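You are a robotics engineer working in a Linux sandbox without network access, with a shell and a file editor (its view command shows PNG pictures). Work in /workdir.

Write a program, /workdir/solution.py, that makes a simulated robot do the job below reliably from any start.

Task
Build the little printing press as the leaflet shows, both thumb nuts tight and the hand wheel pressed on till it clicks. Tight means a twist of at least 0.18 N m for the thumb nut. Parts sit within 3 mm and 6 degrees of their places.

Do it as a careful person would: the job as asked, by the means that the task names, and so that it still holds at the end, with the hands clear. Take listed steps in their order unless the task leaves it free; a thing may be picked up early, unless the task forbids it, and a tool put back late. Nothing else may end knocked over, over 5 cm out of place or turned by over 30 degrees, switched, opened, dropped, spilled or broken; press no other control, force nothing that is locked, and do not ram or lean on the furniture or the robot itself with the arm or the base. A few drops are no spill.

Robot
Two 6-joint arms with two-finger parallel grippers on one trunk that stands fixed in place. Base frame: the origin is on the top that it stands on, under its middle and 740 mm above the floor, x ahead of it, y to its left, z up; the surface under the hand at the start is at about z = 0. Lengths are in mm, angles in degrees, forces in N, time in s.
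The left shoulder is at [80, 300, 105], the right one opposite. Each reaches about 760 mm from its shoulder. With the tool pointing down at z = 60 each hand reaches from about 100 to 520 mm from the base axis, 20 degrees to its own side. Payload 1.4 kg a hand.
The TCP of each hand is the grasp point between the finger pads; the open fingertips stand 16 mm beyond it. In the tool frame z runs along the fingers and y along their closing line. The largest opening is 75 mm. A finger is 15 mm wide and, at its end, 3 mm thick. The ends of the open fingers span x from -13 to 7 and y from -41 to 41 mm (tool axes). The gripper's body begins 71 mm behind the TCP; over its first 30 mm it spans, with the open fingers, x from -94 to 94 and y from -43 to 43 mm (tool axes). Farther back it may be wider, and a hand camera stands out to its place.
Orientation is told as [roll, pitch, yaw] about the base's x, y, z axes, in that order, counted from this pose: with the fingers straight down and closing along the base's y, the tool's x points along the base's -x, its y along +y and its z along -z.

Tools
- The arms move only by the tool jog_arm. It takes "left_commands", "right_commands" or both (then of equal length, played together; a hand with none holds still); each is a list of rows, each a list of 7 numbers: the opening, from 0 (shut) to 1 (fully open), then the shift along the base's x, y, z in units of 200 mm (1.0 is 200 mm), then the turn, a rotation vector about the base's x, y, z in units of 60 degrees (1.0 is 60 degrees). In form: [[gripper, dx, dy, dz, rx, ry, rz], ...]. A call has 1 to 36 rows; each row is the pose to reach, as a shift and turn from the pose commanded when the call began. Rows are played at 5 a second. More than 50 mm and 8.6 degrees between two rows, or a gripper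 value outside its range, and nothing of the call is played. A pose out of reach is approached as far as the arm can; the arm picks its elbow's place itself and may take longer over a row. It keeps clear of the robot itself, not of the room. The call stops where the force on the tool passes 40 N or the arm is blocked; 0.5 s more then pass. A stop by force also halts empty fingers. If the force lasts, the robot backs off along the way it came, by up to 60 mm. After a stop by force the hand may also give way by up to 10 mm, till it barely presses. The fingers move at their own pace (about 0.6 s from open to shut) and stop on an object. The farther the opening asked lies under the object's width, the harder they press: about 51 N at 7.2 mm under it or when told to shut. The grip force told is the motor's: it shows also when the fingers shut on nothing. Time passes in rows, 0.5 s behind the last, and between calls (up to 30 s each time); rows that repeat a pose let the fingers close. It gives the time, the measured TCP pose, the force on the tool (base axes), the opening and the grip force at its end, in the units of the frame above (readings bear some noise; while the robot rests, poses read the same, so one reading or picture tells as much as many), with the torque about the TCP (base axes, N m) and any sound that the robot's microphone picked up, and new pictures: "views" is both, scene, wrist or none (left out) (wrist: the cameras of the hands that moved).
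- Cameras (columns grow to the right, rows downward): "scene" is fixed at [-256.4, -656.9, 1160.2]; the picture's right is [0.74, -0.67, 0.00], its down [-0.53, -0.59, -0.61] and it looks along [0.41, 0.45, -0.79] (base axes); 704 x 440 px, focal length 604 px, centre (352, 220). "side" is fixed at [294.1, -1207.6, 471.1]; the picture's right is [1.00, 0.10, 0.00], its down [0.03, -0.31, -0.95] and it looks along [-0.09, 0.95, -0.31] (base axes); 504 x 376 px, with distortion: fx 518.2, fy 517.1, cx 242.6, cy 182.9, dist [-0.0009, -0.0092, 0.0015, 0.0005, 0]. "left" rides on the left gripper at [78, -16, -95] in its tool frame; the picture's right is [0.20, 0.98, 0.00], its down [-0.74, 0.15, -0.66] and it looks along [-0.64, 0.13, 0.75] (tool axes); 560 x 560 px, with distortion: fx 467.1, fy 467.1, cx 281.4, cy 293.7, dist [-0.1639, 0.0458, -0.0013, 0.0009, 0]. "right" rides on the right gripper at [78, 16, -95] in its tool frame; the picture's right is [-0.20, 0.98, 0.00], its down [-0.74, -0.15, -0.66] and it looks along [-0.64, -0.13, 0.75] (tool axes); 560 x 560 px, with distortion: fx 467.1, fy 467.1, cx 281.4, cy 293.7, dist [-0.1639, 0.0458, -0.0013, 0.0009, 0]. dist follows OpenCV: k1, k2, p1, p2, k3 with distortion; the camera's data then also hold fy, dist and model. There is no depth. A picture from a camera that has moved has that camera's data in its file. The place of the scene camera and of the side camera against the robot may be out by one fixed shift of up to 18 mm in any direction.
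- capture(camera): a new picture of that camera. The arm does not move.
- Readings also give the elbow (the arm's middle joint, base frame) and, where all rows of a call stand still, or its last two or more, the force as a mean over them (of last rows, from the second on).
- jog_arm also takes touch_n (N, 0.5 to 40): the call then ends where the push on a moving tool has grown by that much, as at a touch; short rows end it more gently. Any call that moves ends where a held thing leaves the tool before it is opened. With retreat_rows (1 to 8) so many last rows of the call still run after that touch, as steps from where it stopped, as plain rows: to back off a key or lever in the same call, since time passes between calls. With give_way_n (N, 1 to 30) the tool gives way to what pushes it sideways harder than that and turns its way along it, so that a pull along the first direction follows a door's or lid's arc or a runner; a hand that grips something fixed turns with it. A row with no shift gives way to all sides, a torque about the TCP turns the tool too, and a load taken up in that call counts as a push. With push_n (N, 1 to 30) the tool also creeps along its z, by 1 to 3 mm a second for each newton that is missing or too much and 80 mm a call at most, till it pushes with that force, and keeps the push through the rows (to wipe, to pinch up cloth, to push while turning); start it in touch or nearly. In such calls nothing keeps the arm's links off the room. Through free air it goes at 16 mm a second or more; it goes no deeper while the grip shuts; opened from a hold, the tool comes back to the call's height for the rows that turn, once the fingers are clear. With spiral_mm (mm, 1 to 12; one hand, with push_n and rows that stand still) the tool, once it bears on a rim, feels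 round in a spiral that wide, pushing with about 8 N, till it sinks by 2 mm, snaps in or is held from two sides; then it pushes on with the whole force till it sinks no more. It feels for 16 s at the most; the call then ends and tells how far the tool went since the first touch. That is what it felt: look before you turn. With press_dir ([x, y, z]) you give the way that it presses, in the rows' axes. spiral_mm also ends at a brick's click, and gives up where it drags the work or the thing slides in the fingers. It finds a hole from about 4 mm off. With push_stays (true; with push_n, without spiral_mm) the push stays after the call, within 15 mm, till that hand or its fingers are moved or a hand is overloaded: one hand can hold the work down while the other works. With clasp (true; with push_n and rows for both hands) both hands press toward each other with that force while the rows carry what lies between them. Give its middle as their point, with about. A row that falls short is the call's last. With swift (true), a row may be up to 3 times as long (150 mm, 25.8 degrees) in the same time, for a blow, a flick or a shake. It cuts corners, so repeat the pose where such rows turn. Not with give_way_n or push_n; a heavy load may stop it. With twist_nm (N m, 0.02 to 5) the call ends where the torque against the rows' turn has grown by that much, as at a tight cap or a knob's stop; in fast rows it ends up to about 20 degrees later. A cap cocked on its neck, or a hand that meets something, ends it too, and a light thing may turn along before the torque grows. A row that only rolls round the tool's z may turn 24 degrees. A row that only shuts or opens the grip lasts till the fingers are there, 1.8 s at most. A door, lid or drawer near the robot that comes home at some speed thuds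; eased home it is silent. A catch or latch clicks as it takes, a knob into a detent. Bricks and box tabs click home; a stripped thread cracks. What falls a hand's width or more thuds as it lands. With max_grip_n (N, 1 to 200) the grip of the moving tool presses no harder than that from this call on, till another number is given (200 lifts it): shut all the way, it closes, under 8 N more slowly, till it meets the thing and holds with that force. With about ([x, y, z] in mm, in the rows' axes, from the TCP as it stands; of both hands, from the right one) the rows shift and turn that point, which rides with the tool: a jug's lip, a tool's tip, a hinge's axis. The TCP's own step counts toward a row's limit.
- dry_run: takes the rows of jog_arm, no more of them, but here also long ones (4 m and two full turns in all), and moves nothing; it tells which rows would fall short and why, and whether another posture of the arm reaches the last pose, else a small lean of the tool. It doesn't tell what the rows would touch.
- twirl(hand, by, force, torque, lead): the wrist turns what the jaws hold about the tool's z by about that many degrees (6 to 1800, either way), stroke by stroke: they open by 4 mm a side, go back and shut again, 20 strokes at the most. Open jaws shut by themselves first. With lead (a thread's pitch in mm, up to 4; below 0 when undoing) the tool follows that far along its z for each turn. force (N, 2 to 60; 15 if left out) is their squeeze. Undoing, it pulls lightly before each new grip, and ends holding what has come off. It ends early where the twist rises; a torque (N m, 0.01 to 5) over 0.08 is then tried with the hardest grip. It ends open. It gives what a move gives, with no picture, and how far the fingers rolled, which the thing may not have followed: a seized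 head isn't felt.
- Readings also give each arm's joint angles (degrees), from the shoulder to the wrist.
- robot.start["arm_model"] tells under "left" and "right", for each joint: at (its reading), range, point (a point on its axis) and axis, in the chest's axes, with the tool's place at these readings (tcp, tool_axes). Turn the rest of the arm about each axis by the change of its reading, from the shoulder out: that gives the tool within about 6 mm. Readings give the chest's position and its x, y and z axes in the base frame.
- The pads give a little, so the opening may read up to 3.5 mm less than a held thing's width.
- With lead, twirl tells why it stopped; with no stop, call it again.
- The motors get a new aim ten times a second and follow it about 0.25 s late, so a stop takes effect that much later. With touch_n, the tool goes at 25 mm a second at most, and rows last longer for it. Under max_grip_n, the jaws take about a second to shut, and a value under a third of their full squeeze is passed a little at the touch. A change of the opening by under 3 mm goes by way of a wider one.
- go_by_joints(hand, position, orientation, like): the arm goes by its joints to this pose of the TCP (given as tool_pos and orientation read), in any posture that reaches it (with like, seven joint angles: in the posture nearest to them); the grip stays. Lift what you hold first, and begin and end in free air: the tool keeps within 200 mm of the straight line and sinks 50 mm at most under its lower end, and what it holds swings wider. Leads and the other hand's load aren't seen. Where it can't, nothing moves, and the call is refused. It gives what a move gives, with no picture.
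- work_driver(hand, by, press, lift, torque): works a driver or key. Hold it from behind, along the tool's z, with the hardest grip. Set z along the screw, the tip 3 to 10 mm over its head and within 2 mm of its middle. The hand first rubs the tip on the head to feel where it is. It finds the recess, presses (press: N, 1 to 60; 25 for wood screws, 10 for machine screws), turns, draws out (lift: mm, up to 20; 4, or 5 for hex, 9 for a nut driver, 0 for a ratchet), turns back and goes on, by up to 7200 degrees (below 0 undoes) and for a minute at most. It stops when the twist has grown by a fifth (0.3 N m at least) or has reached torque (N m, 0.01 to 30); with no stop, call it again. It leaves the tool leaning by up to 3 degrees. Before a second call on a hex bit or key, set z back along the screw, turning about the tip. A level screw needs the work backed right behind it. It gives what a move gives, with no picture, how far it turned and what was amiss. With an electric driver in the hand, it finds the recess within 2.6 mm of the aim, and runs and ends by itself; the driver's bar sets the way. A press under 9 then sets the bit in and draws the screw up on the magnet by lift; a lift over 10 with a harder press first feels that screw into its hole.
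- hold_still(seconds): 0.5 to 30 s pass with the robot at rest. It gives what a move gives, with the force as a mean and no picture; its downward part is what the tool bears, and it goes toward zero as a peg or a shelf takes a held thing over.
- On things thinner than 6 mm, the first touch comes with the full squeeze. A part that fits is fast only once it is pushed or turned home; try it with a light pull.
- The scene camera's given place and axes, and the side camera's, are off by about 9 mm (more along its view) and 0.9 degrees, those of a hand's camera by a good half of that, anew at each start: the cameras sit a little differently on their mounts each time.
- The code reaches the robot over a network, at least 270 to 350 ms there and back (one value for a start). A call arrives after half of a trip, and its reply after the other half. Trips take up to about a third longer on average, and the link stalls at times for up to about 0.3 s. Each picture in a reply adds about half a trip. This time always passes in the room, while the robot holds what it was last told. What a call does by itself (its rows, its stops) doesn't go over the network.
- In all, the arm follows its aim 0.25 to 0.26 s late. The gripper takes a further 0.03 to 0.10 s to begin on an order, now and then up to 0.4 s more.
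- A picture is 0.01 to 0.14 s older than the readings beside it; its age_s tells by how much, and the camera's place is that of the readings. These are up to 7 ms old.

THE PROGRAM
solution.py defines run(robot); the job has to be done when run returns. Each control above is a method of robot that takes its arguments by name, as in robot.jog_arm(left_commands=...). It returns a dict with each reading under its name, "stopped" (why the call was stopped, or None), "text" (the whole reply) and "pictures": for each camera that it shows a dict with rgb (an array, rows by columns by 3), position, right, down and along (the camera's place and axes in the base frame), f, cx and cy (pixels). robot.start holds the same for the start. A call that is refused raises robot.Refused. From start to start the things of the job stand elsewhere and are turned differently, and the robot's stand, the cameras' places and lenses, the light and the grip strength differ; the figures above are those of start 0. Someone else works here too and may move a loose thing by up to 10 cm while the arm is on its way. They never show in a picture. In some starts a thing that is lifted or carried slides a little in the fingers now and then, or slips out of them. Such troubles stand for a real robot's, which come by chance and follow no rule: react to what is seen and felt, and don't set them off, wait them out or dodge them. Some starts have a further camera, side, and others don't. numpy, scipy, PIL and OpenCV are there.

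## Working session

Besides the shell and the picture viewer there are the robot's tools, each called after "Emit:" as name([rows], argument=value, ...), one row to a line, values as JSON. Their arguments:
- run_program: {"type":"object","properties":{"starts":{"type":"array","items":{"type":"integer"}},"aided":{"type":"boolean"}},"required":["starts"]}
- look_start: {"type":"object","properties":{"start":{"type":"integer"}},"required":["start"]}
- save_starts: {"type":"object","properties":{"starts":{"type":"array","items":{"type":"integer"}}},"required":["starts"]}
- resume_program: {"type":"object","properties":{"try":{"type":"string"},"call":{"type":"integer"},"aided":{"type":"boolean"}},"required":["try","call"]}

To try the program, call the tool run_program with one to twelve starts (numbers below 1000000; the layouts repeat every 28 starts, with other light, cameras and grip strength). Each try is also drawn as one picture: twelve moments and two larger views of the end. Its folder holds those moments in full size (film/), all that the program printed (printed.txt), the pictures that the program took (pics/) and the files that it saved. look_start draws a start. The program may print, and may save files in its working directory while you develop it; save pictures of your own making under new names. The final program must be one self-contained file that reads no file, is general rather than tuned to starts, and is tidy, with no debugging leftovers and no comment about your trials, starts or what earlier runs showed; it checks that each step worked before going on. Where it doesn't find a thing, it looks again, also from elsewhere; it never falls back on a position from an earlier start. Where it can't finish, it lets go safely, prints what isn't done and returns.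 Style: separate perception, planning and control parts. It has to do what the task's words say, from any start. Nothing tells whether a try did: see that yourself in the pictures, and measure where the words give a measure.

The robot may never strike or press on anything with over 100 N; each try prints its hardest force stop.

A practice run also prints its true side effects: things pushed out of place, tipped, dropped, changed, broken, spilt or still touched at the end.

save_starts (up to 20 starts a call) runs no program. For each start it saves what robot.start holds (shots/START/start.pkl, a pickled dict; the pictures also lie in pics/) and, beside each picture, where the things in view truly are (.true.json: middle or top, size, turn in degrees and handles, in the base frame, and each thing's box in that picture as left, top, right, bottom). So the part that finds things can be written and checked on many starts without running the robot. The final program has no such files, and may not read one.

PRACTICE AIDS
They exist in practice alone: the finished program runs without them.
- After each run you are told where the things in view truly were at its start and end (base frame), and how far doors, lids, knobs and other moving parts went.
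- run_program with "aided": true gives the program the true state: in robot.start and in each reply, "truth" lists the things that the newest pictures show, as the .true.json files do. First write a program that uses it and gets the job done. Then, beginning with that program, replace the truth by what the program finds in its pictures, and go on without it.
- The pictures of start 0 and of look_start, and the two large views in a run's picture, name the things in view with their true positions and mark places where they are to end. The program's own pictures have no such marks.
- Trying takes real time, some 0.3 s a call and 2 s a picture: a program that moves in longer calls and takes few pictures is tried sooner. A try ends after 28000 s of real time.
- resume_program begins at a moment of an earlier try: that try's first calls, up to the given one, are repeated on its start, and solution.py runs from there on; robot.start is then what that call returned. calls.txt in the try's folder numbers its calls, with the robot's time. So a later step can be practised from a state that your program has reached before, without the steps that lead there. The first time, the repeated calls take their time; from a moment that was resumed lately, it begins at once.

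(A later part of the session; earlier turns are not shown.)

```bash
cd /workdir; cat src/p65_grasps.py
```

```text
# =============================================================================
# PLANNING: grasps, and the way of a part from where it lies to its seat
# =============================================================================

FINGERTIP = np.array([-1.3, 0.0, 16.0])
LET_GO = 5.0            # how much the fingers open to let go
HOVER = 6.0             # distance before the close fit at which a part is lined up
APPROACH = 19.0         # height over that place at which the way to a seat begins
BACK_OFF = 40.0         # length of the straight way to a grasp
FIRST_STROKE = 40.0     # degrees that a nut is turned before it is first let go
TURNING_OPENING = 45.0
SPARE_DROP = 3.0
FALL = 6.0              # how far a flat part may fall where the fingertips reach below it
RELAY_COST = 8.0
HEAD_START = 1.6        # by how much a handling that has been checked is preferred


@dataclass(eq=False)
class Grasp:
    """The tool's pose in a part's frame, and the width between the pads."""
    tool: np.ndarray
    width: float
    cost: float = 0.0
    skew: bool = False


@lru_cache(maxsize=None)
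def grasps_of(kind):
    """All different grasps of a kind of part."""
    part, grasps, seen = Obstacles([(kind.shape, np.eye(4))]), [], np.zeros((1, 4, 4))
    for grip in kind.grips:
        for lead, roll, pitch in itertools.product(grip.leads, (0, 180), np.arange(0, 360, 7.5)):
            tool = (pose(grip.point, swing(Y, grip.across)) @ turn(Z, roll) @ turn(Y, pitch)
                    @ shift(*(lead * Z - FINGERTIP)))
            if np.abs(seen - tool).max((1, 2)).min() > 0.02:
                seen = np.vstack([seen, kind.symmetries @ tool])
                if part.from_pieces(hand_pieces(tool, grip.width + LET_GO), 3) > 1.0:
                    grasps.append(Grasp(tool, grip.width, grip.cost + 0.1 * grip.leads.index(lead), grip.skew))
    return grasps


def awkwardness(tools):
    """A cost for a tool that leans, above all about its x."""
    return 2.5 * (1 + tools[..., 2, 2]) + 25 * tools[..., 2, 1] ** 2


def lowest_point(tools, opening):
    corners = np.vstack([apply(t, shape.corners) for shape, t in hand_pieces(np.eye(4), opening)])
    return (tools[..., 2, :3] @ corners.T).min(-1) + tools[..., 2, 3]


class SeatTable:
    """How near to a seat each pose of the tool can bring a part. All poses are in the frame's axes."""

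    def __init__(self, kind, seat, filled):
        self.kind, self.seat, self.known = kind, seat, {}
        self.obstacles = Obstacles([(FRAME.shape, np.eye(4)), (TABLE, np.eye(4))] + [(k.shape, t) for k, t in filled])

    def release(self, tool, width):
        """The least distance from the seat that the hand can reach, and its clearance up to there."""
        key = (tool.round(1).tobytes(), width)
            kind, least, self.known[key] = self.kind, 8.0, (np.inf, 0.0)
            highest = kind.drop + SPARE_DROP
            near = np.arange(highest, -0.1, -1.0 if highest < 25 else -3.0)
            for height in np.r_[np.arange(highest + 12, kind.entry + 2 * HOVER, 12), near]:
                pieces = hand_pieces(pose(height * kind.way_out) @ tool, width + LET_GO)
                least = self.obstacles.from_pieces(pieces, least)
                if least < 0.5 or (height < kind.drop and least < min(2.5, self.known[key][1] - 0.3)):
                    break
                if height <= highest:
                    self.known[key] = (float(height), least)

    def widest(self, tool, width):
        """The opening with which to let go and draw back."""
        height = self.release(tool, width)[0]
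        roomy = (w for w in (width + 9, width + 4) if self.release(tool, w)[0] <= height and self.release(tool, w)[1] > 2.5)
        return min(next(roomy, width) + LET_GO, MAX_OPENING)

    def cost(self, tool, width, held):
        """A part that is held already may be fitted with less to spare than one that is yet to be taken."""
        height, clearance = self.release(tool, width)
        if clearance < (0.5 if held else 1.5) or height > self.kind.drop + SPARE_DROP * held:
            return np.inf
        return 1.5 * height / self.kind.drop + 4 / max(clearance, 1.0)


@dataclass(eq=False)
class Handling:
    """An arm at a part, to take it or to leave it; at a seat, with that seat's table."""
    arm: "Arm"
    grasp: Grasp
    part: np.ndarray
    table: SeatTable = None

    @property
    def tool(self):
        return self.part @ self.grasp.tool


def finished_press(scene):
    return [(kind.shape, scene.frame.pose @ seat) for kind in dict.fromkeys(STOCK) for seat in kind.seats]


def free_places(scene, thing, up, step=5.0):
    """Level poses at which a part can be set down with room around it: between the arms and before each."""
    kind, points = thing.kind, ground_points((110, -420), (520, 620), step)

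    def distance_from(marked):
        return ndimage.distance_transform_edt(np.pad(~marked, 1))[1:-1, 1:-1] * step

    def ground_plan(pieces):
        marked = np.zeros(points.shape[:2], np.uint8)
        for shape, t in pieces:
            cells = (apply(t, shape.corners) - points[0, 0])[:, 1::-1] / step
            cv2.fillConvexPoly(marked, cv2.convexHull(cells.round().astype(np.int32)), 1)
        return marked > 0

    inside = scene.inside_board(points)
    room = distance_from(ground_plan(scene.obstacles([thing]) + scene.bounds + finished_press(scene)))
    edge = distance_from((np.abs(inside) < step) | (inside < (-120 if kind.round_about is not X else 0)))
    strips = ground_plan([(k.shape, t) for k, t in scene.rests]) | scene.on_wood(points)
    uneven = distance_from(strips) < 12
    merits = np.minimum(room, 55) - 20 * (inside < 0) - 25 * uneven
    merits[(room < 12) | (edge < 6) | (uneven & kind.small)] = -1000
    places = []
    for yaw in range(0, 360, 30):
        footprint = np.zeros((45, 45), np.uint8)
        cells = apply(turn(Z, yaw) @ kind.standing(up), kind.shape.corners)[:, 1::-1] / step + 22
        cv2.fillConvexPoly(footprint, cv2.convexHull(cells.round().astype(np.int32)), 1)
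        worst = cv2.erode(merits.astype(np.float32), footprint)
        for centre in ((270, 0), (270, 250), (270, -250)):
            merit = worst - 0.15 * np.linalg.norm(points[..., :2] - centre, axis=-1)
            for _ in range(2):
                spot = points[np.unravel_index(np.argmax(merit), merit.shape)]
                if merit.max() > -500:
                    places.append(shift(*spot[:2], scene.ground(spot)) @ turn(Z, yaw))
                merit[np.linalg.norm(points - spot, axis=-1) < 70] = -1000
    return np.unique(np.reshape(places, (-1, 4, 4)), axis=0)


class Transfer:
    """Finds the cheapest chain of takings and leavings that brings a part to one of its seats.

    A station is a resting pose of the part: 0 where it lies, 1 the seats, the others places
    where it can be set down to be taken anew. A hold is a grasp in one of the arms.
    With no seats given, the chain ends at one of those other places.
    """

    SOURCE, GOAL = 0, 1

    def __init__(self, arms, scene, thing, tables, shun=()):
        self.arms, self.scene, self.thing, self.kind, self.shun = arms, scene, thing, thing.kind, shun
        self.holder = next((arm for arm in arms if arm.load and arm.load.thing is thing), None)
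        self.grasps = list(grasps_of(self.kind))
        if self.holder:
            self.grasps.append(replace(self.holder.load.grasp, tool=inverse(self.holder.load.pose)))
        self.tools = np.array([g.tool for g in self.grasps])
        touched = [thing] + scene.beneath(thing)
        self.rooms = {arm: Room(arm, scene, touched, arm.other.parking) for arm in arms}
        self.others = Obstacles(scene.obstacles(touched))
        self.rows = {key: [] for key in ("station", "hold", "part", "take", "leave")}
        self.seats, self.tables, self.checked, self.stations = tables, {}, set(), 2
        if not self.holder:
            self.add_source()
        for table in tables:
            self.add_seat(table)

    def add(self, stations, grasps, parts, take, leave, moves):
        """Adds, for each arm, those of the rows that it still reaches after each of the moves."""
        tools = parts @ self.tools[grasps]
        first = len(self.rows["hold"])
        for k, arm in enumerate(self.arms):
            cost = awkwardness(tools) + np.max([reach_cost(arm, move @ tools) for move in moves], 0)
            keep = np.isfinite(cost)
            new = dict(station=stations, hold=grasps + k * len(self.grasps), part=parts,
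                       take=cost + take + np.array([g.cost for g in self.grasps])[grasps], leave=cost + leave)
            for key, values in new.items():
                old = self.rows[key]
                self.rows[key] = np.concatenate([old, values[keep]]) if len(old) else values[keep]
        return range(first, len(self.rows["hold"]))

    def pairs(self, parts, steepest):
        """The grasps and part poses with the fingers pointing down enough and closing nearly level."""
        tools = parts[:, None] @ self.tools
        p, g = np.nonzero((tools[..., 2, 2] < -np.cos(np.radians(steepest))) & (np.abs(tools[..., 2, 1]) < 0.5))
        return p, g, tools[p, g]

    def add_source(self):
        parts = self.thing.pose @ self.kind.symmetries
        p, g, tools = self.pairs(parts, 60)
        keep = lowest_point(tools, 30) > self.scene.floor_at(self.thing) + self.kind.skim
        self.add(np.full(keep.sum(), self.SOURCE), g[keep], parts[p[keep]], 0.0, np.inf, [shift(), shift(z=15)])

    def add_seat(self, table):
        out = self.scene.frame.pose[:3, :3] @ self.kind.way_out
        parts = self.scene.frame.pose @ table.seat @ self.kind.symmetries
        p, g, _ = self.pairs(parts, 95)
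        p, g = (index[[not self.grasps[k].skew for k in g]] for index in (p, g))
        moves = [pose(out * self.kind.drop), pose(out * (self.kind.entry + HOVER))]
        if self.kind is NUT:
            moves += [moves[1] @ clockwise(parts[0], FIRST_STROKE * share) for share in (0.5, 1)]
        for row in self.add(np.full(len(p), self.GOAL), g, parts[p], np.inf, 0.0, moves):
            self.tables[row] = table

    def add_relays(self):
        """Stations between the arms and before each of them, in each of the part's resting poses."""
        kind = self.kind
        upright = (self.thing.pose @ kind.symmetries)[:, 2, :3] @ kind.ups[0]
        turning = upright.max() < 0.8
        tilts = [np.eye(4)] + [turn(axis, 14 * s) for axis in (X, Y) for s in BOTH if turning]
        for up in kind.ups if turning else kind.ups[:1]:
            places = free_places(self.scene, self.thing, up)
            stations = self.stations + np.arange(len(places))
            self.stations += len(places)
            for k, tilt in enumerate(tilts):
                resting = tilt @ kind.standing(up)
                parts = shift(z=-apply(resting, kind.shape.corners)[:, 2].min()) @ resting @ kind.symmetries
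                p, g, tools = self.pairs(parts, 45)
                spare = lowest_point(tools, 30) - kind.skim
                keep = (np.abs(tools[:, 2, 1]) < 0.12) & (spare > -FALL * (not kind.small))
                if keep.any() and len(places):
                    p, g, spare = p[keep], g[keep], np.tile(spare[keep], len(places))
                    placed = shifted((places[:, None] @ parts[p]).reshape(-1, 4, 4), np.outer(np.maximum(-spare, 0), Z))
                    self.add(np.repeat(stations, len(p)), np.tile(g, len(places)), placed,
                             np.where(spare > 0.3, 0.0, np.inf) + (np.inf if k else 0.0),
                             2.0 * bool(k) + 0.3 * np.maximum(-spare, 0), [shift(z=8)])

    def handling(self, row):
        arm, grasp = divmod(self.rows["hold"][row], len(self.grasps))
        return Handling(self.arms[arm], self.grasps[grasp], self.rows["part"][row], self.tables.get(row))

    def approach(self, handling):
        """The opening with which to come to a lying part, and the clearance from other things."""
        part, best = Obstacles([(self.kind.shape, handling.part)]), (MAX_OPENING, -FAR)
        for spare in (18, 12, 7):
            opening, least = min(handling.grasp.width + spare, MAX_OPENING), spare / 2
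            for back in (0, 12, 25, BACK_OFF):
                pieces = hand_pieces(handling.tool @ shift(z=-back), opening)
                least = min(self.others.from_pieces(pieces, least), part.from_pieces(pieces, least) + 2)
            best = max(best, (opening, least), key=lambda option: option[1])
            if least > 4:
                break
        return best

    def extra_cost(self, row):
        """What a close look at the clearances adds to a row's cost."""
        h = self.handling(row)
        table = h.table
        if table:
            local = inverse(self.scene.frame.pose) @ h.tool
            cost = table.cost(local, h.grasp.width, h.grasp not in grasps_of(self.kind))
            out = self.scene.frame.pose[:3, :3] @ self.kind.way_out
            if not np.isfinite(cost):
                return cost
            ways = (table.release(local, h.grasp.width)[0] * out, (self.kind.entry + HOVER) * out + APPROACH * Z)
            tools, opening = [shifted(h.tool, way) for way in ways], h.grasp.width + LET_GO
        else:
            opening, clearance = self.approach(h)
            if clearance < 1.5:
                return np.inf
            cost, tools = 6 / clearance, [shifted(h.tool, 2.5 * Z), h.tool @ shift(z=-BACK_OFF)]
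            cost += 3 * sum(gap(h.tool, earlier)[0] < 8 and gap(h.tool, earlier)[1] < 10 for earlier in self.shun)
        room = self.rooms[h.arm]
        near, far = (room.clearance(within_reach(h.arm, tool), opening, limit=12) for tool in tools)
        return cost + 24 / far - 2 if near > 0.5 and far > 3 else np.inf

    def chain(self):
        """The rows of the cheapest chain by the costs as they stand."""
        r, holds = self.rows, len(self.arms) * len(self.grasps)
        if not len(r["hold"]):
            return None
        own = np.arange(holds) % len(self.grasps) >= len(grasps_of(self.kind))
        take = np.where(own[r["hold"]], np.inf, r["take"])
        lying, ends = np.full(self.stations, np.inf), np.arange(self.stations) >= self.GOAL
        ends[2:] = not self.seats
        for _ in range(5 if self.stations > 2 else 1):
            onward = np.where(ends, 0.0, lying + RELAY_COST)
            leaving, held = r["leave"] + onward[r["station"]], np.full(holds, np.inf)
            np.minimum.at(held, r["hold"], leaving)
            taking = take + held[r["hold"]]
            np.minimum.at(lying, r["station"], taking)
        rows, station = [], self.SOURCE
        while not ends[station]:
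            if self.holder and not rows:
                hold = (self.arms.index(self.holder) + 1) * len(self.grasps) - 1
                if not np.isfinite(held[hold]):
                    return None
            elif np.isfinite(lying[station]) and len(rows) < 12:
                rows.append(int(np.argmin(np.where(r["station"] == station, taking, np.inf))))
                hold = r["hold"][rows[-1]]
            else:
                return None
            rows.append(int(np.argmin(np.where(r["hold"] == hold, leaving, np.inf))))
            station = r["station"][rows[-1]]
        return rows

    def check(self, row):
        self.checked.add(row)
        extra = self.extra_cost(row)
        for key in ("take", "leave"):
            self.rows[key][row] += extra - HEAD_START
        return np.isfinite(extra)

    def search(self, patience):
        """Checks the rows of the cheapest chain, those at its ends first, until a chain stands."""
        for _ in range(patience):
            rows = self.chain()
            if rows is None:
                return None
            if self.checked.issuperset(rows):
                return [self.handling(row) for row in rows]
            all(row in self.checked or self.check(row) for row in rows[-1:] + rows[:-1])
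        return None

    def taking(self):
        """The best way to take the part where it lies, whatever may follow, or None."""
        while np.isfinite(self.rows["take"]).any():
            row = int(np.argmin(self.rows["take"]))
            if row in self.checked:
                return self.handling(row)
            self.check(row)
        return None

    def plan(self):
        """Takings and leavings in turn (a held part's begin with a leaving), or None."""
        direct = self.search(2000)
        if direct is None:
            self.add_relays()
        return direct or self.search(1500)
```

```bash
cd /workdir; cat src/p70_arm.py src/p80_eyes.py
```

```text
# =============================================================================
# CONTROL: one arm
# =============================================================================

ROW_UNITS = np.r_[[200.0] * 3, [np.pi / 3] * 3]
ROWS_PER_CALL = 36
MOST_BIAS = np.radians(3.5)


class Setback(Exception):
    """A step went wrong in a way that a new attempt may mend."""


@dataclass
class Load:
    """A held thing, its pose in the tool frame, and the grasp that it was taken with."""
    thing: Thing
    pose: np.ndarray
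    grasp: Grasp


def timed(hand, path, speed):
    """One posture per row along a path, with a soft start and end; speed 1 is near the rows' limit."""
    steps = resample(hand, path, 8.0)[0]
    tools = [forward(hand, q) for q in steps]
    effort = np.cumsum([0] + [max(d / 40, a / 6.8, 1e-6) for d, a in map(gap, tools, tools[1:])]) / speed
    count = int(effort[-1]) + 1
    pace = np.convolve(np.ones(count), [0.5, 1, 1, 0.5, 0.15])
    return np.array([np.interp(np.cumsum(pace) / pace.sum() * effort[-1], effort, joint) for joint in steps.T]).T


class Arm:
    """Moves one arm in world coordinates and takes its pictures.

    The joints are soft, so the arm tells apart where it is (q), where it is meant to be (rest)
    and what the motors were told (sent), which is rest with a bias against friction and load.
    """

    def __init__(self, robot, hand):
        self.robot, self.hand, self.other, self.load = robot, hand, None, None
        self.calibration = Calibration(hand, camera_mount(robot.start, hand))
        self.q = self.rest = self.sent = backward(hand, read_pose(robot.start, hand))
        self.bias, self.play, self.grip = np.zeros(6), np.zeros(6), 1.0
        self.parking = np.radians([20 * SIDES[hand], -35, 105, 70, 0, 0])
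        self.lens, self.heard = Picture(robot.start["pictures"][hand]), []
        self.lens.block(finger_pieces(read_pose(robot.start, hand), MAX_OPENING), 8)
        self.read(robot.start)

    @property
    def tool(self):
        return self.calibration.tool(self.q, self.play)

    @property
    def aim(self):
        return self.calibration.tool(self.rest)

    @property
    def parked(self):
        return np.abs(self.q - self.parking).max() < 0.1

    @property
    def holding(self):
        return self.load is not None and self.opening > 2

    @property
    def clicked(self):
        return any("snap" in sound or "click" in sound for sound in self.heard)

    @property
    def carried(self):
        return self.load and (self.load.thing.kind.shape, self.load.pose)

    def read(self, reply):
        q = backward(self.hand, read_pose(reply, self.hand))
        self.q, self.play = q, np.clip(self.play + (q - self.q) / JOINT_PLAY, -1, 1)
        self.opening, self.force = reply[self.hand + "_opening"], np.array(reply[self.hand + "_contact_force"])

    def jog(self, rows, **options):
        reply = self.robot.jog_arm(**{self.hand + "_commands": rows}, **options)
        self.read(reply)
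        self.other.read(reply)
        self.heard += [reply["heard"]] if "heard" in reply else []
        return reply

    def follow(self, postures, grips=None, **options):
        """Plays one row for each posture; False if a twist that was asked for ended it."""
        postures, grips = list(postures), list(grips or [self.grip] * len(postures))
        while postures:
            origin, rows = forward(self.hand, self.sent), []
            while postures and len(rows) < ROWS_PER_CALL and (not rows or np.linalg.norm(rows[-1][4:]) < 2.6):
                self.rest, self.grip = postures.pop(0), grips.pop(0)
                self.sent = within_limits(self.rest + self.bias, 0.2)
                rows.append([self.grip, *(difference(origin, forward(self.hand, self.sent)) / ROW_UNITS).tolist()])
            try:
                reply = self.jog(rows, **options)
            except self.robot.Refused as refusal:
                self.sent = backward(self.hand, origin)
                self.rest = self.sent - self.bias
                raise Setback(f"the {self.hand} arm's move was refused: {refusal}")
            trouble = reply["stopped"] or next((key for key in reply if "out of reach" in key), None)
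            if trouble:
                self.rest = self.sent = self.q      # after a stop the robot commands the pose that it measures
                if "twist_nm" in options and "torque" in trouble:
                    return False
                self.bias = np.zeros(6)
                raise Setback(f"the {self.hand} arm stopped: {trouble}")
        return True

    def travel(self, path, speed=1.0):
        if not self.load:
            self.rest, self.bias = self.sent, np.zeros(6)
        self.follow(timed(self.hand, [self.rest, *path[1:]], speed))

    def postures_along(self, tools):
        """Postures on straight lines from the present aim through these tool poses."""
        path, before = [self.rest], self.aim
        for tool in tools:
            distance, angle = gap(before, tool)
            count = int((distance + 2 * angle) / 10) + 1
            path += [self.calibration.joints(between(before, tool, k / count)) for k in range(1, count + 1)]
            before = tool
        if np.isnan(path).any():
            raise Setback(f"the {self.hand} arm is too short for a move")
        return [self.rest] + [within_limits(q, 0.3) for q in path[1:]]

    def line(self, *tools, speed=0.25, **options):
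        return self.follow(timed(self.hand, self.postures_along(tools), speed), **options)

    def draw(self, way):
        """Moves straight on from where the tool is, as far as the arm reaches; the tool leans if it has to."""
        postures = [within_reach(self, pose(way * share) @ self.tool) for share in (0.25, 0.5, 0.75, 1)]
        self.line(self.tool, *[self.calibration.tool(q) for q in postures if not np.isnan(q).any()])

    def compliance(self, point, direction):
        """How far a point of the tool gives way to each newton along a direction."""
        give = self.push(point, direction)
        return 1000 * float(give @ (STIFFNESS * give))

    def settle(self, tolerance=0.8, point=(0, 0, 10), run_up=None, tries=4):
        """Corrects the pose in free air until the readings show a point of the tool within the tolerance.

        With a run-up, each correction comes in from that side, so that friction holds the joints as it will further on.
        """
        for k in range(tries):
            distance = np.linalg.norm(apply(self.tool, point) - apply(self.aim, point))
            if distance < tolerance and gap(self.tool, self.aim)[1] < max(0.6, tolerance):
                return
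            gain = 0.9 if distance > 2.5 else 0.6
            self.bias = np.clip(self.bias + gain * (self.rest - self.q), -MOST_BIAS, MOST_BIAS)
            if run_up is None:
                self.follow([self.rest])
            else:
                self.line(pose(run_up) @ self.aim, self.aim)

    def push(self, point, force):
        """The change of the joints' aims that makes a point of the tool press with a force."""
        return thrust(self.calibration.links(self.rest), apply(self.aim, point), force)

    def set_opening(self, opening):
        self.grip = float(np.clip(opening / MAX_OPENING, 0, 1))
        self.jog([[self.grip, 0, 0, 0, 0, 0, 0]] * 3)

    def capture(self):
        """A picture placed by the readings alone, with the hand's own fingers and load blocked out."""
        picture = Picture(self.robot.capture(camera=self.hand)["pictures"][self.hand])
        picture.pose = self.tool @ self.calibration.mount
        picture.held = finger_pieces(np.eye(4), self.opening) + ([self.carried] if self.load else [])
        picture.block([(shape, self.tool @ t) for shape, t in picture.held], 8)
        picture.q, picture.play, picture.other_q = self.q, self.play, self.other.q
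        picture.sighting = self.calibration.sight(picture, self.q, self.play)
        self.place(picture)
        return picture

    def look(self):
        """A picture placed by the readings and the grid."""
        picture = self.capture()
        if picture.sighting is not None:
            self.calibration.learn(picture.sighting)
        self.place(picture)
        return picture

    def place(self, picture):
        picture.pose = self.calibration.best_pose(picture.q, picture.play, picture.sighting)
        picture.tool = picture.pose @ inverse(self.calibration.mount)
        own = arm_pieces(self, picture.q)
        body = own[:2] + own[-1:] + arm_pieces(self.other, picture.other_q) + [(MAST, self.calibration.base)]
        picture.robot = ([(shape, picture.tool @ t, 1.0) for shape, t in picture.held]
                         + [(shape, t, 0.0) for shape, t in body if picture.meets(shape, t)])
        picture.occluders, picture.grey = picture.robot, self.lens.grey
# =============================================================================
# CONTROL: going about and looking
# =============================================================================

TALLEST_PART = 150.0
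WORK_AREA = np.array([[20.0, -440.0], [590.0, 690.0]])
LOW_SPACE = (block((-200, 900), 1200, (0, TALLEST_PART)), np.eye(4))
UNSEEN = [(block((500, 900), 1200, (0, 900)), np.eye(4)), (block(900, (560, 900), (0, 900)), np.eye(4))]
WELL_SEEN = 0.42


class Workplace:
    """The two arms in their scene: planned moves, pictures, and what these tell of the parts."""

    def __init__(self, robot):
        self.robot, self.scene, self.area = robot, Scene(), WORK_AREA
        self.arms = left, right = [Arm(robot, hand) for hand in SIDES]
        left.other, right.other = right, left

    def go(self, arm, goal, alone=True):
        """Moves an arm to a posture along a clear path, once the other arm is out of the way."""
        if alone:
            self.park(arm.other)
        path = plan_path(Room(arm, self.scene), arm.rest, goal, arm.opening, arm.carried)
        if path is None:
            raise Setback(f"the {arm.hand} arm has no clear way")
        arm.travel(path, 0.6 if arm.load else 1.0)

    def park(self, arm):
        if not arm.parked:
            self.go(arm, arm.parking, alone=False)

    def open_hand(self, arm):
        if arm.grip < 1 and not arm.load and Room(arm, self.scene).clearance(arm.q, MAX_OPENING) > 5:
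            arm.set_opening(MAX_OPENING)

    def look(self, arm):
        picture = arm.look()
        self.scene.cast_on([picture])
        return picture

    def cover(self, arm, points, pictures, take, need=2.0, detail=36):
        """Adds pictures until each point is shown well enough, as far as the arm can show it."""
        need = need - sum((shown(p, points) for p in pictures), np.zeros(len(points)))
        survey = Survey(Room(arm, self.scene, other_q=arm.other.parking), points)
        while (q := survey.next(np.maximum(need, 0), len(points) / detail)) is not None:
            with suppress(Setback):
                self.go(arm, q)
                self.open_hand(arm)
                pictures.append(take(arm))
                need -= shown(pictures[-1], points)

    def calibrate(self):
        """Calibrates both arms and returns pictures of all that they reach, taken from above any part."""
        self.scene.fixtures, self.scene.bounds = [(MAST, np.eye(4))], [LOW_SPACE] + UNSEEN
        for arm in self.arms:
            arm.line(shift(z=TALLEST_PART - 8 - arm.aim[2, 3]) @ arm.aim, speed=0.5)
            arm.travel([arm.rest, raised(arm.hand, arm.rest, TALLEST_PART + 55), arm.parking])
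        points, pictures = ground_points(*self.area, 20).reshape(-1, 3), {arm: [] for arm in self.arms}
        for arm, taken in pictures.items():
            for need in (2, 4, 6):
                if len(arm.calibration.sightings) < 6:
                    self.cover(arm, points[SIDES[arm.hand] * (points[:, 1] - 100) > -80], taken, Arm.capture, need)
                    arm.calibration.learn_afresh([p.sighting for p in taken if p.sighting is not None])
            if len(arm.calibration.sightings) < 3:
                raise Setback(f"the {arm.hand} camera does not show the grid of the work board")
        tie_together(*[arm.calibration for arm in self.arms], self.robot.start)
        for arm, taken in pictures.items():
            for picture in taken:
                arm.place(picture)
        return pictures

    def map_out(self, taken):
        """Finds the board, the leaflet and the walls in each arm's pictures; returns all the pictures."""
        scene, base, pictures = self.scene, self.arms[0].calibration.base, sum(taken.values(), [])
        scene.board, foot = find_board_and_leaflet(pictures)
        scene.fixtures = [(MAST, base), (LEAFLET, pose(foot))]
        scene.cast_on(pictures)
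        for arm in self.arms:
            arm.lens.grey[:] = board_grey(taken[arm], scene.board)
        wall = find_side_wall(pictures, base, scene.board)
        scene.bounds = [LOW_SPACE, (block((-10, 400), 1200, (0, 900)), shift(scene.board[1, 0])),
                        (block(900, (-15, 400), (0, 900)), base @ shift(y=wall))]
        self.area = np.array([[WORK_AREA[0, 0], scene.board[0, 1] - 130], [WORK_AREA[1, 0], wall - 20]])
        return pictures

    def take_stock(self):
        """Finds all that the work needs, then frees the space down to the table for the arms."""
        scene, pictures = self.scene, self.map_out(self.calibrate())
        find_parts(STOCK, scene, pictures, self.area)
        if scene.missing():
            self.search(scene.missing(), self.area, pictures, need=3, detail=150)
        if FRAME in scene.missing():
            raise Setback("the frame is not to be seen")
        scene.cast_on(pictures)
        scene.rests = [(t.kind, t.pose) for t in scene.loose() if t.kind.chocks or not t.kind.small]
        scene.wood = find_strips(pictures, scene.board)
        right = min([scene.board[0, 1] - 95] + [t.middle[1] - 120 for t in scene.things])
        scene.bounds = scene.bounds[1:] + [(block((130, 900), (-600, 0), (0, 130)), shift(y=right))]
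        scene.things += [Thing(kind, scene.frame.pose, lying=False) for kind in scene.missing()]
        self.orient_frame(pictures)

    def search(self, kinds, area, pictures, need=2.0, detail=36):
        """Looks over an area, adding to the pictures, and returns those of the parts that lie in it."""
        area = np.clip(area, *self.area)
        points = ground_points(*area, 20).reshape(-1, 3)
        points = points[[Obstacles(self.scene.fixtures).from_points(p[None], 1) > 0 for p in points]]
        for arm in self.arms_near(points.mean(0)):
            self.cover(arm, points, pictures, self.look, need, detail)
        return find_parts(kinds, self.scene, pictures, area) if pictures else []

    def seek(self, kind, near):
        """The pose of a part that has gone astray, looked for ever farther from a point."""
        pictures = []
        for radius, need, detail in ((130, 2, 12), (130, 4, 36), (300, 2.5, 36), (1500, 3, 150)):
            for thing in self.search([kind], near[:2] + [[-radius], [radius]], pictures, need, detail):
                there = kind is FRAME or self.look_over(thing)
                self.scene.things.remove(thing)
                if there:
                    return thing.pose
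        raise Setback(f"the {kind.name} is not to be found")

    def arms_near(self, point):
        return sorted(self.arms, key=lambda a: (a.holding, np.linalg.norm(point - arm_base(a.hand)) + 130 * a.parked))

    def view(self, point, distance, earlier=(), direction=Z, see=None, arm=None):
        """A picture of a point, from another side than the earlier pictures, or None."""
        shun = [p.pose[:3, 3] - point for p in earlier]
        for arm in [arm, arm.other] if arm else self.arms_near(point):
            room = Room(arm, self.scene, other_q=arm.other.parking)
            views = plan_views(room, point, distance * np.array([1, 0.85, 0.7, 1.25, 1.6]), direction, shun, see=see)
            for q, _ in itertools.islice(views, 4):
                with suppress(Setback):
                    self.go(arm, q)
                    self.open_hand(arm)
                    return self.look(arm)
        return None

    def examine(self, thing, fitter, arm=None):
        """Fits a thing to two close pictures, or to more while it stays in doubt; None if there is no view of it."""
        kind, pictures, fit = thing.kind, [], None
        top = thing.middle + (apply(thing.pose, kind.shape.corners)[:, 2].max() + 3 - thing.middle[2]) * Z
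        for enough in (None, 0.55, WELL_SEEN, 0.0):
            views = (self.view(thing.middle, 120 + 1.3 * kind.radius, pictures, see=see, arm=arm) for see in (top[None], None))
            pictures += itertools.islice(filter(None, views), 1)
            self.scene.cast_on(pictures, [thing])
            if enough is not None and sum(len(outline(kind.shape, thing.pose, p).points) for p in pictures) > 40:
                fit = fitter(thing, self.scene, pictures)
                note("examine", kind.name, len(pictures), fit.score, fit.support, difference(thing.pose, fit.pose) / RADIANS)
                if not 0.25 < fit.score < enough:
                    break
        return fit

    def look_over(self, thing, arm=None, fitter=settle_pose):
        """Brings the pose of a thing up to date; False if it is seen not to be there."""
        fit = self.examine(thing, fitter, arm)
        if fit and fit.score > WELL_SEEN:
            self.scene.place(thing, fit.pose)
        return fit is None or fit.score > WELL_SEEN

    def locate(self, thing, arm=None):
        """Finds out where a thing lies now."""
        if thing.lying and self.look_over(thing, arm):
            return
        astray = [thing] + self.scene.built() * (thing.kind is FRAME)
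        for part in astray:
            part.lying = False
        self.scene.place(thing, self.seek(thing.kind, thing.middle))
        for part in astray:
            part.lying = True

    def orient_frame(self, pictures):
        """Tells the frame's front from its back by the name plate."""
        frame, views = self.scene.frame, []
        self.locate(frame)
        for side in [turn(Z, 180 * k) for k in range(6)]:
            evidence = name_plate_evidence(frame.pose, pictures + views)
            note("name plate", evidence)
            if abs(evidence) > 1.5:
                break
            plate, outward = apply(frame.pose @ side, NAME_PLATE), -(frame.pose @ side)[:3, 1]
            views += filter(None, [self.view(plate.mean(0), 190, views, outward + Z, plate + 2 * outward)])
        if evidence < 0:
            frame.pose = frame.pose @ turn(Z, 180)
```

```bash
cd /workdir; cat src/p85_hands.py
```

```text
# =============================================================================
# CONTROL: taking, leaving and fitting parts
# =============================================================================

IN_HAND = (1.5, 0.4, 1.0, 0.7, 3.0, 0.7)        # how far a held part may be from where it is thought to be
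SLID_IN_HAND = (6.0, 0.6, 5.0, 1.5, 12.0, 1.5)
TAP_FORCE = 2.2         # N
RUN_UP = 6.0
MOST_PRESS = 14.0       # N
TRIAL_PULL = 26.0       # how far the soft arm draws at a part to find out whether it is fast
NUT_TURNS = 6.0
SEATED = 0.18           # N m: the twist that shows a nut to have reached the bridge
TIGHT = 0.35            # N m: the twist that it is drawn to, well above the 0.18 asked for


def note(*words):
    pass


class Search:
    """Where to try next for an opening that was missed; each miss makes the places around it less likely."""

    def __init__(self, way_out, doubt=0.9, window=0.55):
        steps = np.arange(-3, 3.01, 0.15)
        across = swing(Z, way_out)[:, :2].T
        self.places, self.window = np.array(list(itertools.product(steps, steps))) @ across, window
        self.chance = np.exp(-0.5 * (self.places ** 2).sum(1) / doubt ** 2)

    def hits(self, aims):
        return np.exp(-(np.linalg.norm(self.places - aims[..., None, :], axis=-1) / self.window) ** 3)

    def next(self):
        return self.places[np.argmax(self.hits(self.places) @ self.chance)]

    def missed(self, aim):
        self.chance *= 1 - 0.85 * self.hits(aim)


class Hands(Workplace):
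    """Single handlings of parts. Each is checked; a failed one ends in free air and raises Setback."""

    def __init__(self, robot):
        super().__init__(robot)
        self.tried_grasps = []

    def as_read(self, arm, picture, t):
        """A pose seen in a picture that was just taken, as the arm's readings have it."""
        return arm.tool @ inverse(picture.tool) @ t

    def sight_frame(self, arm, picture):
        fit = frame_fit(self.scene, [picture])
        note("frame", fit.score, fit.support, difference(self.scene.frame.pose, fit.pose) / RADIANS)
        if fit.support > 60 and fit.score < 0.3:
            raise Setback("the frame is no longer where it was")
        return self.as_read(arm, picture, fit.pose)

    def see_load(self, arm, picture):
        """Measures how the held part sits in the fingers; one that cannot be made out counts as held askew."""
        load = arm.load
        kind, expected = load.thing.kind, picture.tool @ load.pose
        if not arm.holding:
            raise Setback(f"the {kind.name} has slipped out of the fingers")
        if load.grasp.skew:
            return
        fit = fit_around(kind.shape, expected, [picture], belief(IN_HAND, picture.tool))
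        if fit.score < 0.45:
            slid = fit_around(kind.shape, expected, [picture], belief(SLID_IN_HAND, picture.tool))
            fit = slid if slid.score > fit.score + 0.08 else fit
        note("in hand", fit.score, fit.support, difference(load.pose, inverse(picture.tool) @ fit.pose) / RADIANS, arm.opening)
        if abs(arm.opening - load.grasp.width + 1) > 4.5 or (fit.support > 30 and fit.score < 0.3):
            load.grasp = replace(load.grasp, skew=True)
        else:
            load.pose = inverse(picture.tool) @ kind.nearest(fit.pose, expected)

    def close_on(self, arm, tool, grasp):
        for back, tolerance in ((18, 1.5), (0, 1.0)):
            arm.line(tool @ shift(z=-back))
            arm.settle(tolerance)
            if gap(arm.tool, arm.aim)[0] > 4:
                raise Setback("the fingers have met something on their way")
        arm.set_opening(0)
        note("closed", arm.opening, grasp.width, difference(tool, arm.tool) / RADIANS)
        if abs(arm.opening - grasp.width + 1) > (15 if grasp.skew else 4.5):
            raise Setback("the fingers did not close on the part")

    def grip(self, thing, handling, opening):
        """Comes to a part, looks at it once more and closes the fingers on it."""
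        arm, kind, grasp = handling.arm, thing.kind, handling.grasp
        arm.set_opening(opening)
        self.go(arm, within_reach(arm, handling.tool @ shift(z=-BACK_OFF)))
        picture = self.look(arm)
        fit = fit_shape(kind.shape, handling.part, [picture], belief((1.2, 1.2, 0.4, 0.7, 0.7, 2)))
        note("pregrasp", fit.score, fit.support, difference(handling.part, fit.pose) / RADIANS)
        self.tried_grasps.append(handling.tool)
        if fit.support > 30 and fit.score < 0.35:
            raise Setback(f"the {kind.name} is no longer where it was")
        try:
            self.close_on(arm, self.as_read(arm, picture, kind.nearest(fit.pose, handling.part)) @ grasp.tool, grasp)
        except Setback:
            self.let_go(arm, opening)
            raise
        arm.load, thing.lying = Load(thing, inverse(grasp.tool), grasp), False

    def take(self, thing, handling, opening):
        """Grips a part and draws it clear of the ground, or out of the frame."""
        arm, kind = handling.arm, thing.kind
        self.grip(thing, handling, opening)
        if thing.seat is None:
            arm.draw(45 * Z)
        elif not self.pull_out(arm, kind.entry + HOVER):
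            self.let_go(arm, opening)
            raise Setback(f"the {kind.name} is stuck")
        thing.seat = None
        arm.settle(4)
        self.see_load(arm, self.look(arm))

    def slide_home(self, thing, handling, opening):
        """Slides a flat part that lies a little off its seat to where it belongs, without lifting it."""
        arm, kind = handling.arm, thing.kind
        self.grip(thing, handling, opening)
        try:
            picture = self.look(arm)
            self.see_load(arm, picture)
            now = arm.tool @ arm.load.pose
            goal = kind.nearest(self.sight_frame(arm, picture) @ thing.seat, now)
            start, end = (apply(t, kind.middle)[:2] for t in (now, goal))
            arm.line(shift(*end) @ turn(Z, heading(goal @ inverse(now))) @ shift(*-start) @ arm.tool, speed=0.1)
            arm.settle(0.6, apply(arm.load.pose, kind.middle))
            note("slid", end - start, end - apply(arm.tool @ arm.load.pose, kind.middle)[:2])
        finally:
            self.let_go(arm, opening)

    def pull_out(self, arm, distance):
        """Draws the held part out of the frame the way it went in; False if it is fast."""
        out, start = self.scene.frame.pose[:3, :3] @ arm.load.thing.kind.way_out, arm.tool
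        arm.draw(TRIAL_PULL * out)
        note("pull", (arm.aim - arm.tool)[:3, 3] @ out)
        if (arm.aim - arm.tool)[:3, 3] @ out > TRIAL_PULL / 2:
            arm.line(start)
            return False
        arm.draw(max(distance - TRIAL_PULL, 0) * out + APPROACH * Z)
        return True

    def let_go(self, arm, opening, way=None):
        """Opens the fingers and draws them back, along the tool unless a way is given."""
        if arm.load:
            arm.load.thing.pose, arm.load.thing.lying = arm.tool @ arm.load.pose, True
        arm.load = None
        arm.line(arm.tool)
        arm.set_opening(opening)
        arm.rest, arm.bias = arm.sent, np.zeros(6)
        arm.draw(-BACK_OFF * arm.tool[:3, 2] if way is None else way)

    def leave(self, handling):
        """Sets the held part down at a free place."""
        arm, load = handling.arm, handling.arm.load
        self.go(arm, within_reach(arm, shift(z=BACK_OFF) @ handling.tool))
        self.see_load(arm, self.look(arm))
        tool = handling.part @ inverse(load.pose)
        tool = shift(z=max(0.0, self.scene.ground(tool[:3, 3]) + 0.5 - lowest_point(tool, arm.opening))) @ tool
        arm.line(shift(z=5) @ tool)
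        arm.settle(1.5)
        arm.line(shift(z=-2) @ tool, speed=0.1)
        self.let_go(arm, min(load.grasp.width + 14, MAX_OPENING))

    def note_losses(self):
        """Finds out whether the hands still hold their parts; a lost one is to be sought under the hand."""
        for arm in self.arms:
            if arm.load:
                arm.set_opening(0)
                if not arm.holding:
                    thing = arm.load.thing
                    thing.pose, thing.seat = shift(*arm.tool[:2, 3], BOARD_TOP) @ thing.kind.standing(Z), None
                    arm.load = None

    def tighten(self, nut):
        """Runs a nut down its stud and draws it tight."""
        seat = self.scene.frame.pose @ nut.seat
        strokes = plan_strokes([Room(arm, self.scene, [nut], arm.other.parking) for arm in self.arms], seat)
        if strokes is None:
            raise Setback("neither arm can turn the thumb nut")
        arm = strokes.arm
        note("strokes", arm.hand, strokes.angle, angle_between(strokes.tool[:3, 2], -Z))
        arm.set_opening(TURNING_OPENING)
        self.go(arm, within_reach(arm, shift(z=35) @ seat @ strokes.tool))
        axis = self.sight_frame(arm, self.look(arm)) @ nut.seat
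        turning = Turning(arm, axis, shift(z=1) @ axis @ strokes.tool, strokes.angle)
        try:
            arm.line(turning.tool)
            arm.settle()
            arm.set_opening(0)
            turning.tighten(self.scene.misfit(nut)[0][2])
        finally:
            self.let_go(arm, TURNING_OPENING, 30 * Z)


class Fitting:
    """Brings a held part to its seat, steering by the frame as the hand's own camera sees it."""

    def __init__(self, hands, handling):
        self.hands, self.arm, self.load, self.table = hands, handling.arm, handling.arm.load, handling.table
        self.kind, self.frame = self.load.thing.kind, hands.scene.frame.pose
        self.seat = inverse(self.frame) @ handling.part

    @property
    def pivot(self):
        return apply(self.load.pose, self.kind.middle)

    @property
    def out(self):
        return self.frame[:3, :3] @ self.kind.way_out

    @property
    def grasp_at_seat(self):
        return self.seat @ inverse(self.load.pose), self.load.grasp.width

    def tool_at(self, height, aside=0.0):
        return self.frame @ pose(height * self.kind.way_out + aside) @ self.seat @ inverse(self.load.pose)

    def position(self):
        """The part's distance from its seat, and its offset across the way there."""
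        part = inverse(self.frame) @ self.arm.tool @ self.load.pose
        offset = apply(part, self.kind.middle) - apply(self.seat, self.kind.middle)
        height = float(offset @ self.kind.way_out)
        return height, offset - height * self.kind.way_out

    def hover(self, height, aside=0.0, tolerance=1.0):
        self.arm.line(self.tool_at(height, aside))
        self.arm.settle(tolerance, self.pivot)

    def sight(self):
        picture = self.hands.look(self.arm)
        self.hands.see_load(self.arm, picture)
        if self.load.grasp.skew or np.isinf(self.table.cost(*self.grasp_at_seat, held=True)):
            raise Setback(f"the {self.kind.name} has slid too far in the fingers")
        self.frame = self.hands.sight_frame(self.arm, picture)

    def tap(self, aside, level):
        """Presses the part lightly against the opening; returns its position then."""
        arm, kind = self.arm, self.kind
        ready = self.tool_at(level + (5 if kind is WHEEL else 3), aside)
        arm.line(pose(RUN_UP * self.out) @ ready, ready)
        arm.settle(0.8, self.pivot, RUN_UP * self.out)
        straight = arm.postures_along([self.tool_at(level - 3, aside)])
        softness = arm.compliance(self.pivot, self.out)
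        force = TAP_FORCE + (kind.sink - 3) / softness
        arm.follow(timed(arm.hand, straight + [straight[-1] + arm.push(self.pivot, -force * self.out)], 0.1))
        note("tap", aside, round(softness, 1), round(self.position()[0] - level, 1), self.position()[1])
        return self.position()

    def enter(self, tries=20):
        """Taps around the expected place until the part sinks into its close fit."""
        search, level, drift = Search(self.kind.way_out), self.kind.close_fit, np.zeros(3)
        if self.kind is NUT:
            level = max(self.tap(3 * s * X, level)[0] for s in BOTH)
        for count in range(1, tries + 1):
            aim = search.next()
            height, offset = self.tap(aim - drift, level)
            if height < level - self.kind.sink:
                return offset
            search.missed(offset)
            drift = np.clip(drift + 0.3 * (offset - aim), -2.5, 2.5)
            if count % 4 == 0:
                self.hover(self.kind.close_fit + HOVER)
                self.sight()
        raise Setback(f"the {self.kind.name} does not go in")

    def lower(self, aside):
        """Goes down to the seat, or as near as the hand can; an unguided part is set right on the way."""
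        height = min(self.table.release(*self.grasp_at_seat)[0], self.kind.drop + SPARE_DROP)
        if self.kind.guided:
            self.arm.line(self.tool_at(height or -3, aside), speed=0.15)
            return
        self.hover(height + HOVER)
        self.sight()
        aside = np.zeros(3)
        for _ in range(3):
            self.hover(height or 3, aside, 0.6)
            if height == 0:
                self.arm.line(self.tool_at(-2, aside), speed=0.1)
            note("set", aside, *self.position())
            if np.linalg.norm(self.position()[1]) < 0.8:
                break
            aside -= 0.6 * self.position()[1]

    def start_thread(self, aside):
        axis = pose(apply(self.arm.tool, self.pivot))
        Turning(self.arm, axis, self.arm.tool, FIRST_STROKE).turn(FIRST_STROKE, 3, SEATED, 5)

    def press_on(self, aside):
        """Presses harder and harder until the part clicks."""
        arm, force = self.arm, 0.0
        arm.line(self.tool_at(0, aside), speed=0.1)
        home, push = arm.rest, arm.push(self.pivot, -self.out)
        while not arm.clicked and force < MOST_PRESS:
            arm.follow([home + push * f for f in force + np.arange(0.5, 2.1, 0.5)])
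            force += 2
            note("press", force, *self.position(), arm.heard)
        arm.follow([home + push * f for f in np.arange(force, -0.1, -1.0)])
        if not arm.clicked:
            raise Setback(f"the {self.kind.name} does not click")

    def back_out(self):
        """Takes the part back into free air; False if it is fast."""
        short = self.kind.entry + HOVER - self.position()[0]
        if short > HOVER + 1:
            return self.hands.pull_out(self.arm, short)
        self.arm.draw(max(short, 0) * self.out + APPROACH * Z)
        return True

    def release(self):
        height, thing = self.position()[0], self.load.thing
        note("release", *self.position())
        way = None if self.kind is WHEEL else (self.kind.entry + 20 - height) * self.out
        self.hands.let_go(self.arm, self.table.widest(*self.grasp_at_seat), way)
        thing.pose, thing.seat = self.hands.scene.frame.pose @ self.seat, self.table.seat

    def carry_out(self):
        """Fits the part and lets it go. After a setback it is drawn out again, unless it is fast or gone."""
        arm, kind = self.arm, self.kind
        self.hands.go(arm, within_reach(arm, shift(z=APPROACH) @ self.tool_at(kind.entry + HOVER)))
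        self.sight()
        arm.heard.clear()
        try:
            for height in sorted({kind.entry, kind.close_fit or kind.entry}, reverse=True):
                self.hover(height + HOVER)
                self.sight()
            aside = self.enter() if kind.close_fit else np.zeros(3)
            {NUT: self.start_thread, WHEEL: self.press_on}.get(kind, self.lower)(aside)
        except Setback:
            arm.set_opening(0)
            if arm.holding and not arm.clicked and self.back_out():
                raise
        self.release()


class Turning:
    """Turns a nut on its stud with strokes about the stud's axis, along which the tool need not lie."""

    def __init__(self, arm, axis, tool, stroke):
        self.arm, self.axis, self.tool, self.stroke = arm, axis, tool, stroke
        self.turned = 0.0

    @property
    def angle(self):
        return wrap(-heading(self.arm.tool @ inverse(self.tool)) - self.stroke / 2) + self.stroke / 2

    def postures(self, end, degrees_per_row, press=0.0):
        start = self.angle
        pace = np.convolve(np.ones(int(abs(end - start) / degrees_per_row) + 1), [1, 1])
        angles = start + (end - start) * np.cumsum(pace) / pace.sum()
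        tools = [shift(z=-press) @ clockwise(self.axis, a) @ self.tool for a in angles]
        return [within_limits(self.arm.calibration.joints(t), 0.3) for t in tools]

    def turn(self, most, degrees_per_row, torque, press=0.0):
        """Turns on within the stroke; False if the torque was reached."""
        start = self.angle
        free = self.arm.follow(self.postures(min(start + most, self.stroke), degrees_per_row, press), twist_nm=torque)
        self.turned += self.angle - start
        note("turn", self.turned, torque, free, (apply(self.arm.tool @ inverse(self.tool), self.axis[:3, 3]) - self.axis[:3, 3]).round(1))
        return free

    def grip_anew(self):
        """Opens, goes back to where a stroke begins and shuts."""
        here, back = self.postures(self.angle, 1)[-1:], self.postures(0, 7.8)
        wide = TURNING_OPENING / MAX_OPENING
        self.arm.follow(here * 2 + back + back[-1:] * 4, [0.0] + [wide] * (len(back) + 3) + [0.0] * 2)

    def tighten(self, height):
        """Runs the nut down from a height, then turns slowly until it resists in two grips, one after the other."""
        creep, stops, left = 0.0, 0, 360 * height
        while stops < 2:
            if self.angle > self.stroke - 8:
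                self.grip_anew()
            if abs(self.arm.opening - NUT.grips[0].width + 1) > 3.5:
                raise Setback("the thumb nut is not between the fingers")
            if self.turned > left + 720:
                raise Setback("the thumb nut does not get tight")
            before = self.turned
            if creep <= 0:
                near = self.turned + self.stroke > left - 360
                creep, stops = (0.0 if self.turn(360, 5.0 if near else 7.5, SEATED, 2.0) else 60.0), 0
            elif self.turn(creep + 2, 1.2, TIGHT):
                creep -= max(self.turned - before, 1.0)
            else:
                creep, stops = 40.0, stops + 1
                if stops < 2:
                    self.grip_anew()


def describe(h):
    return None
```

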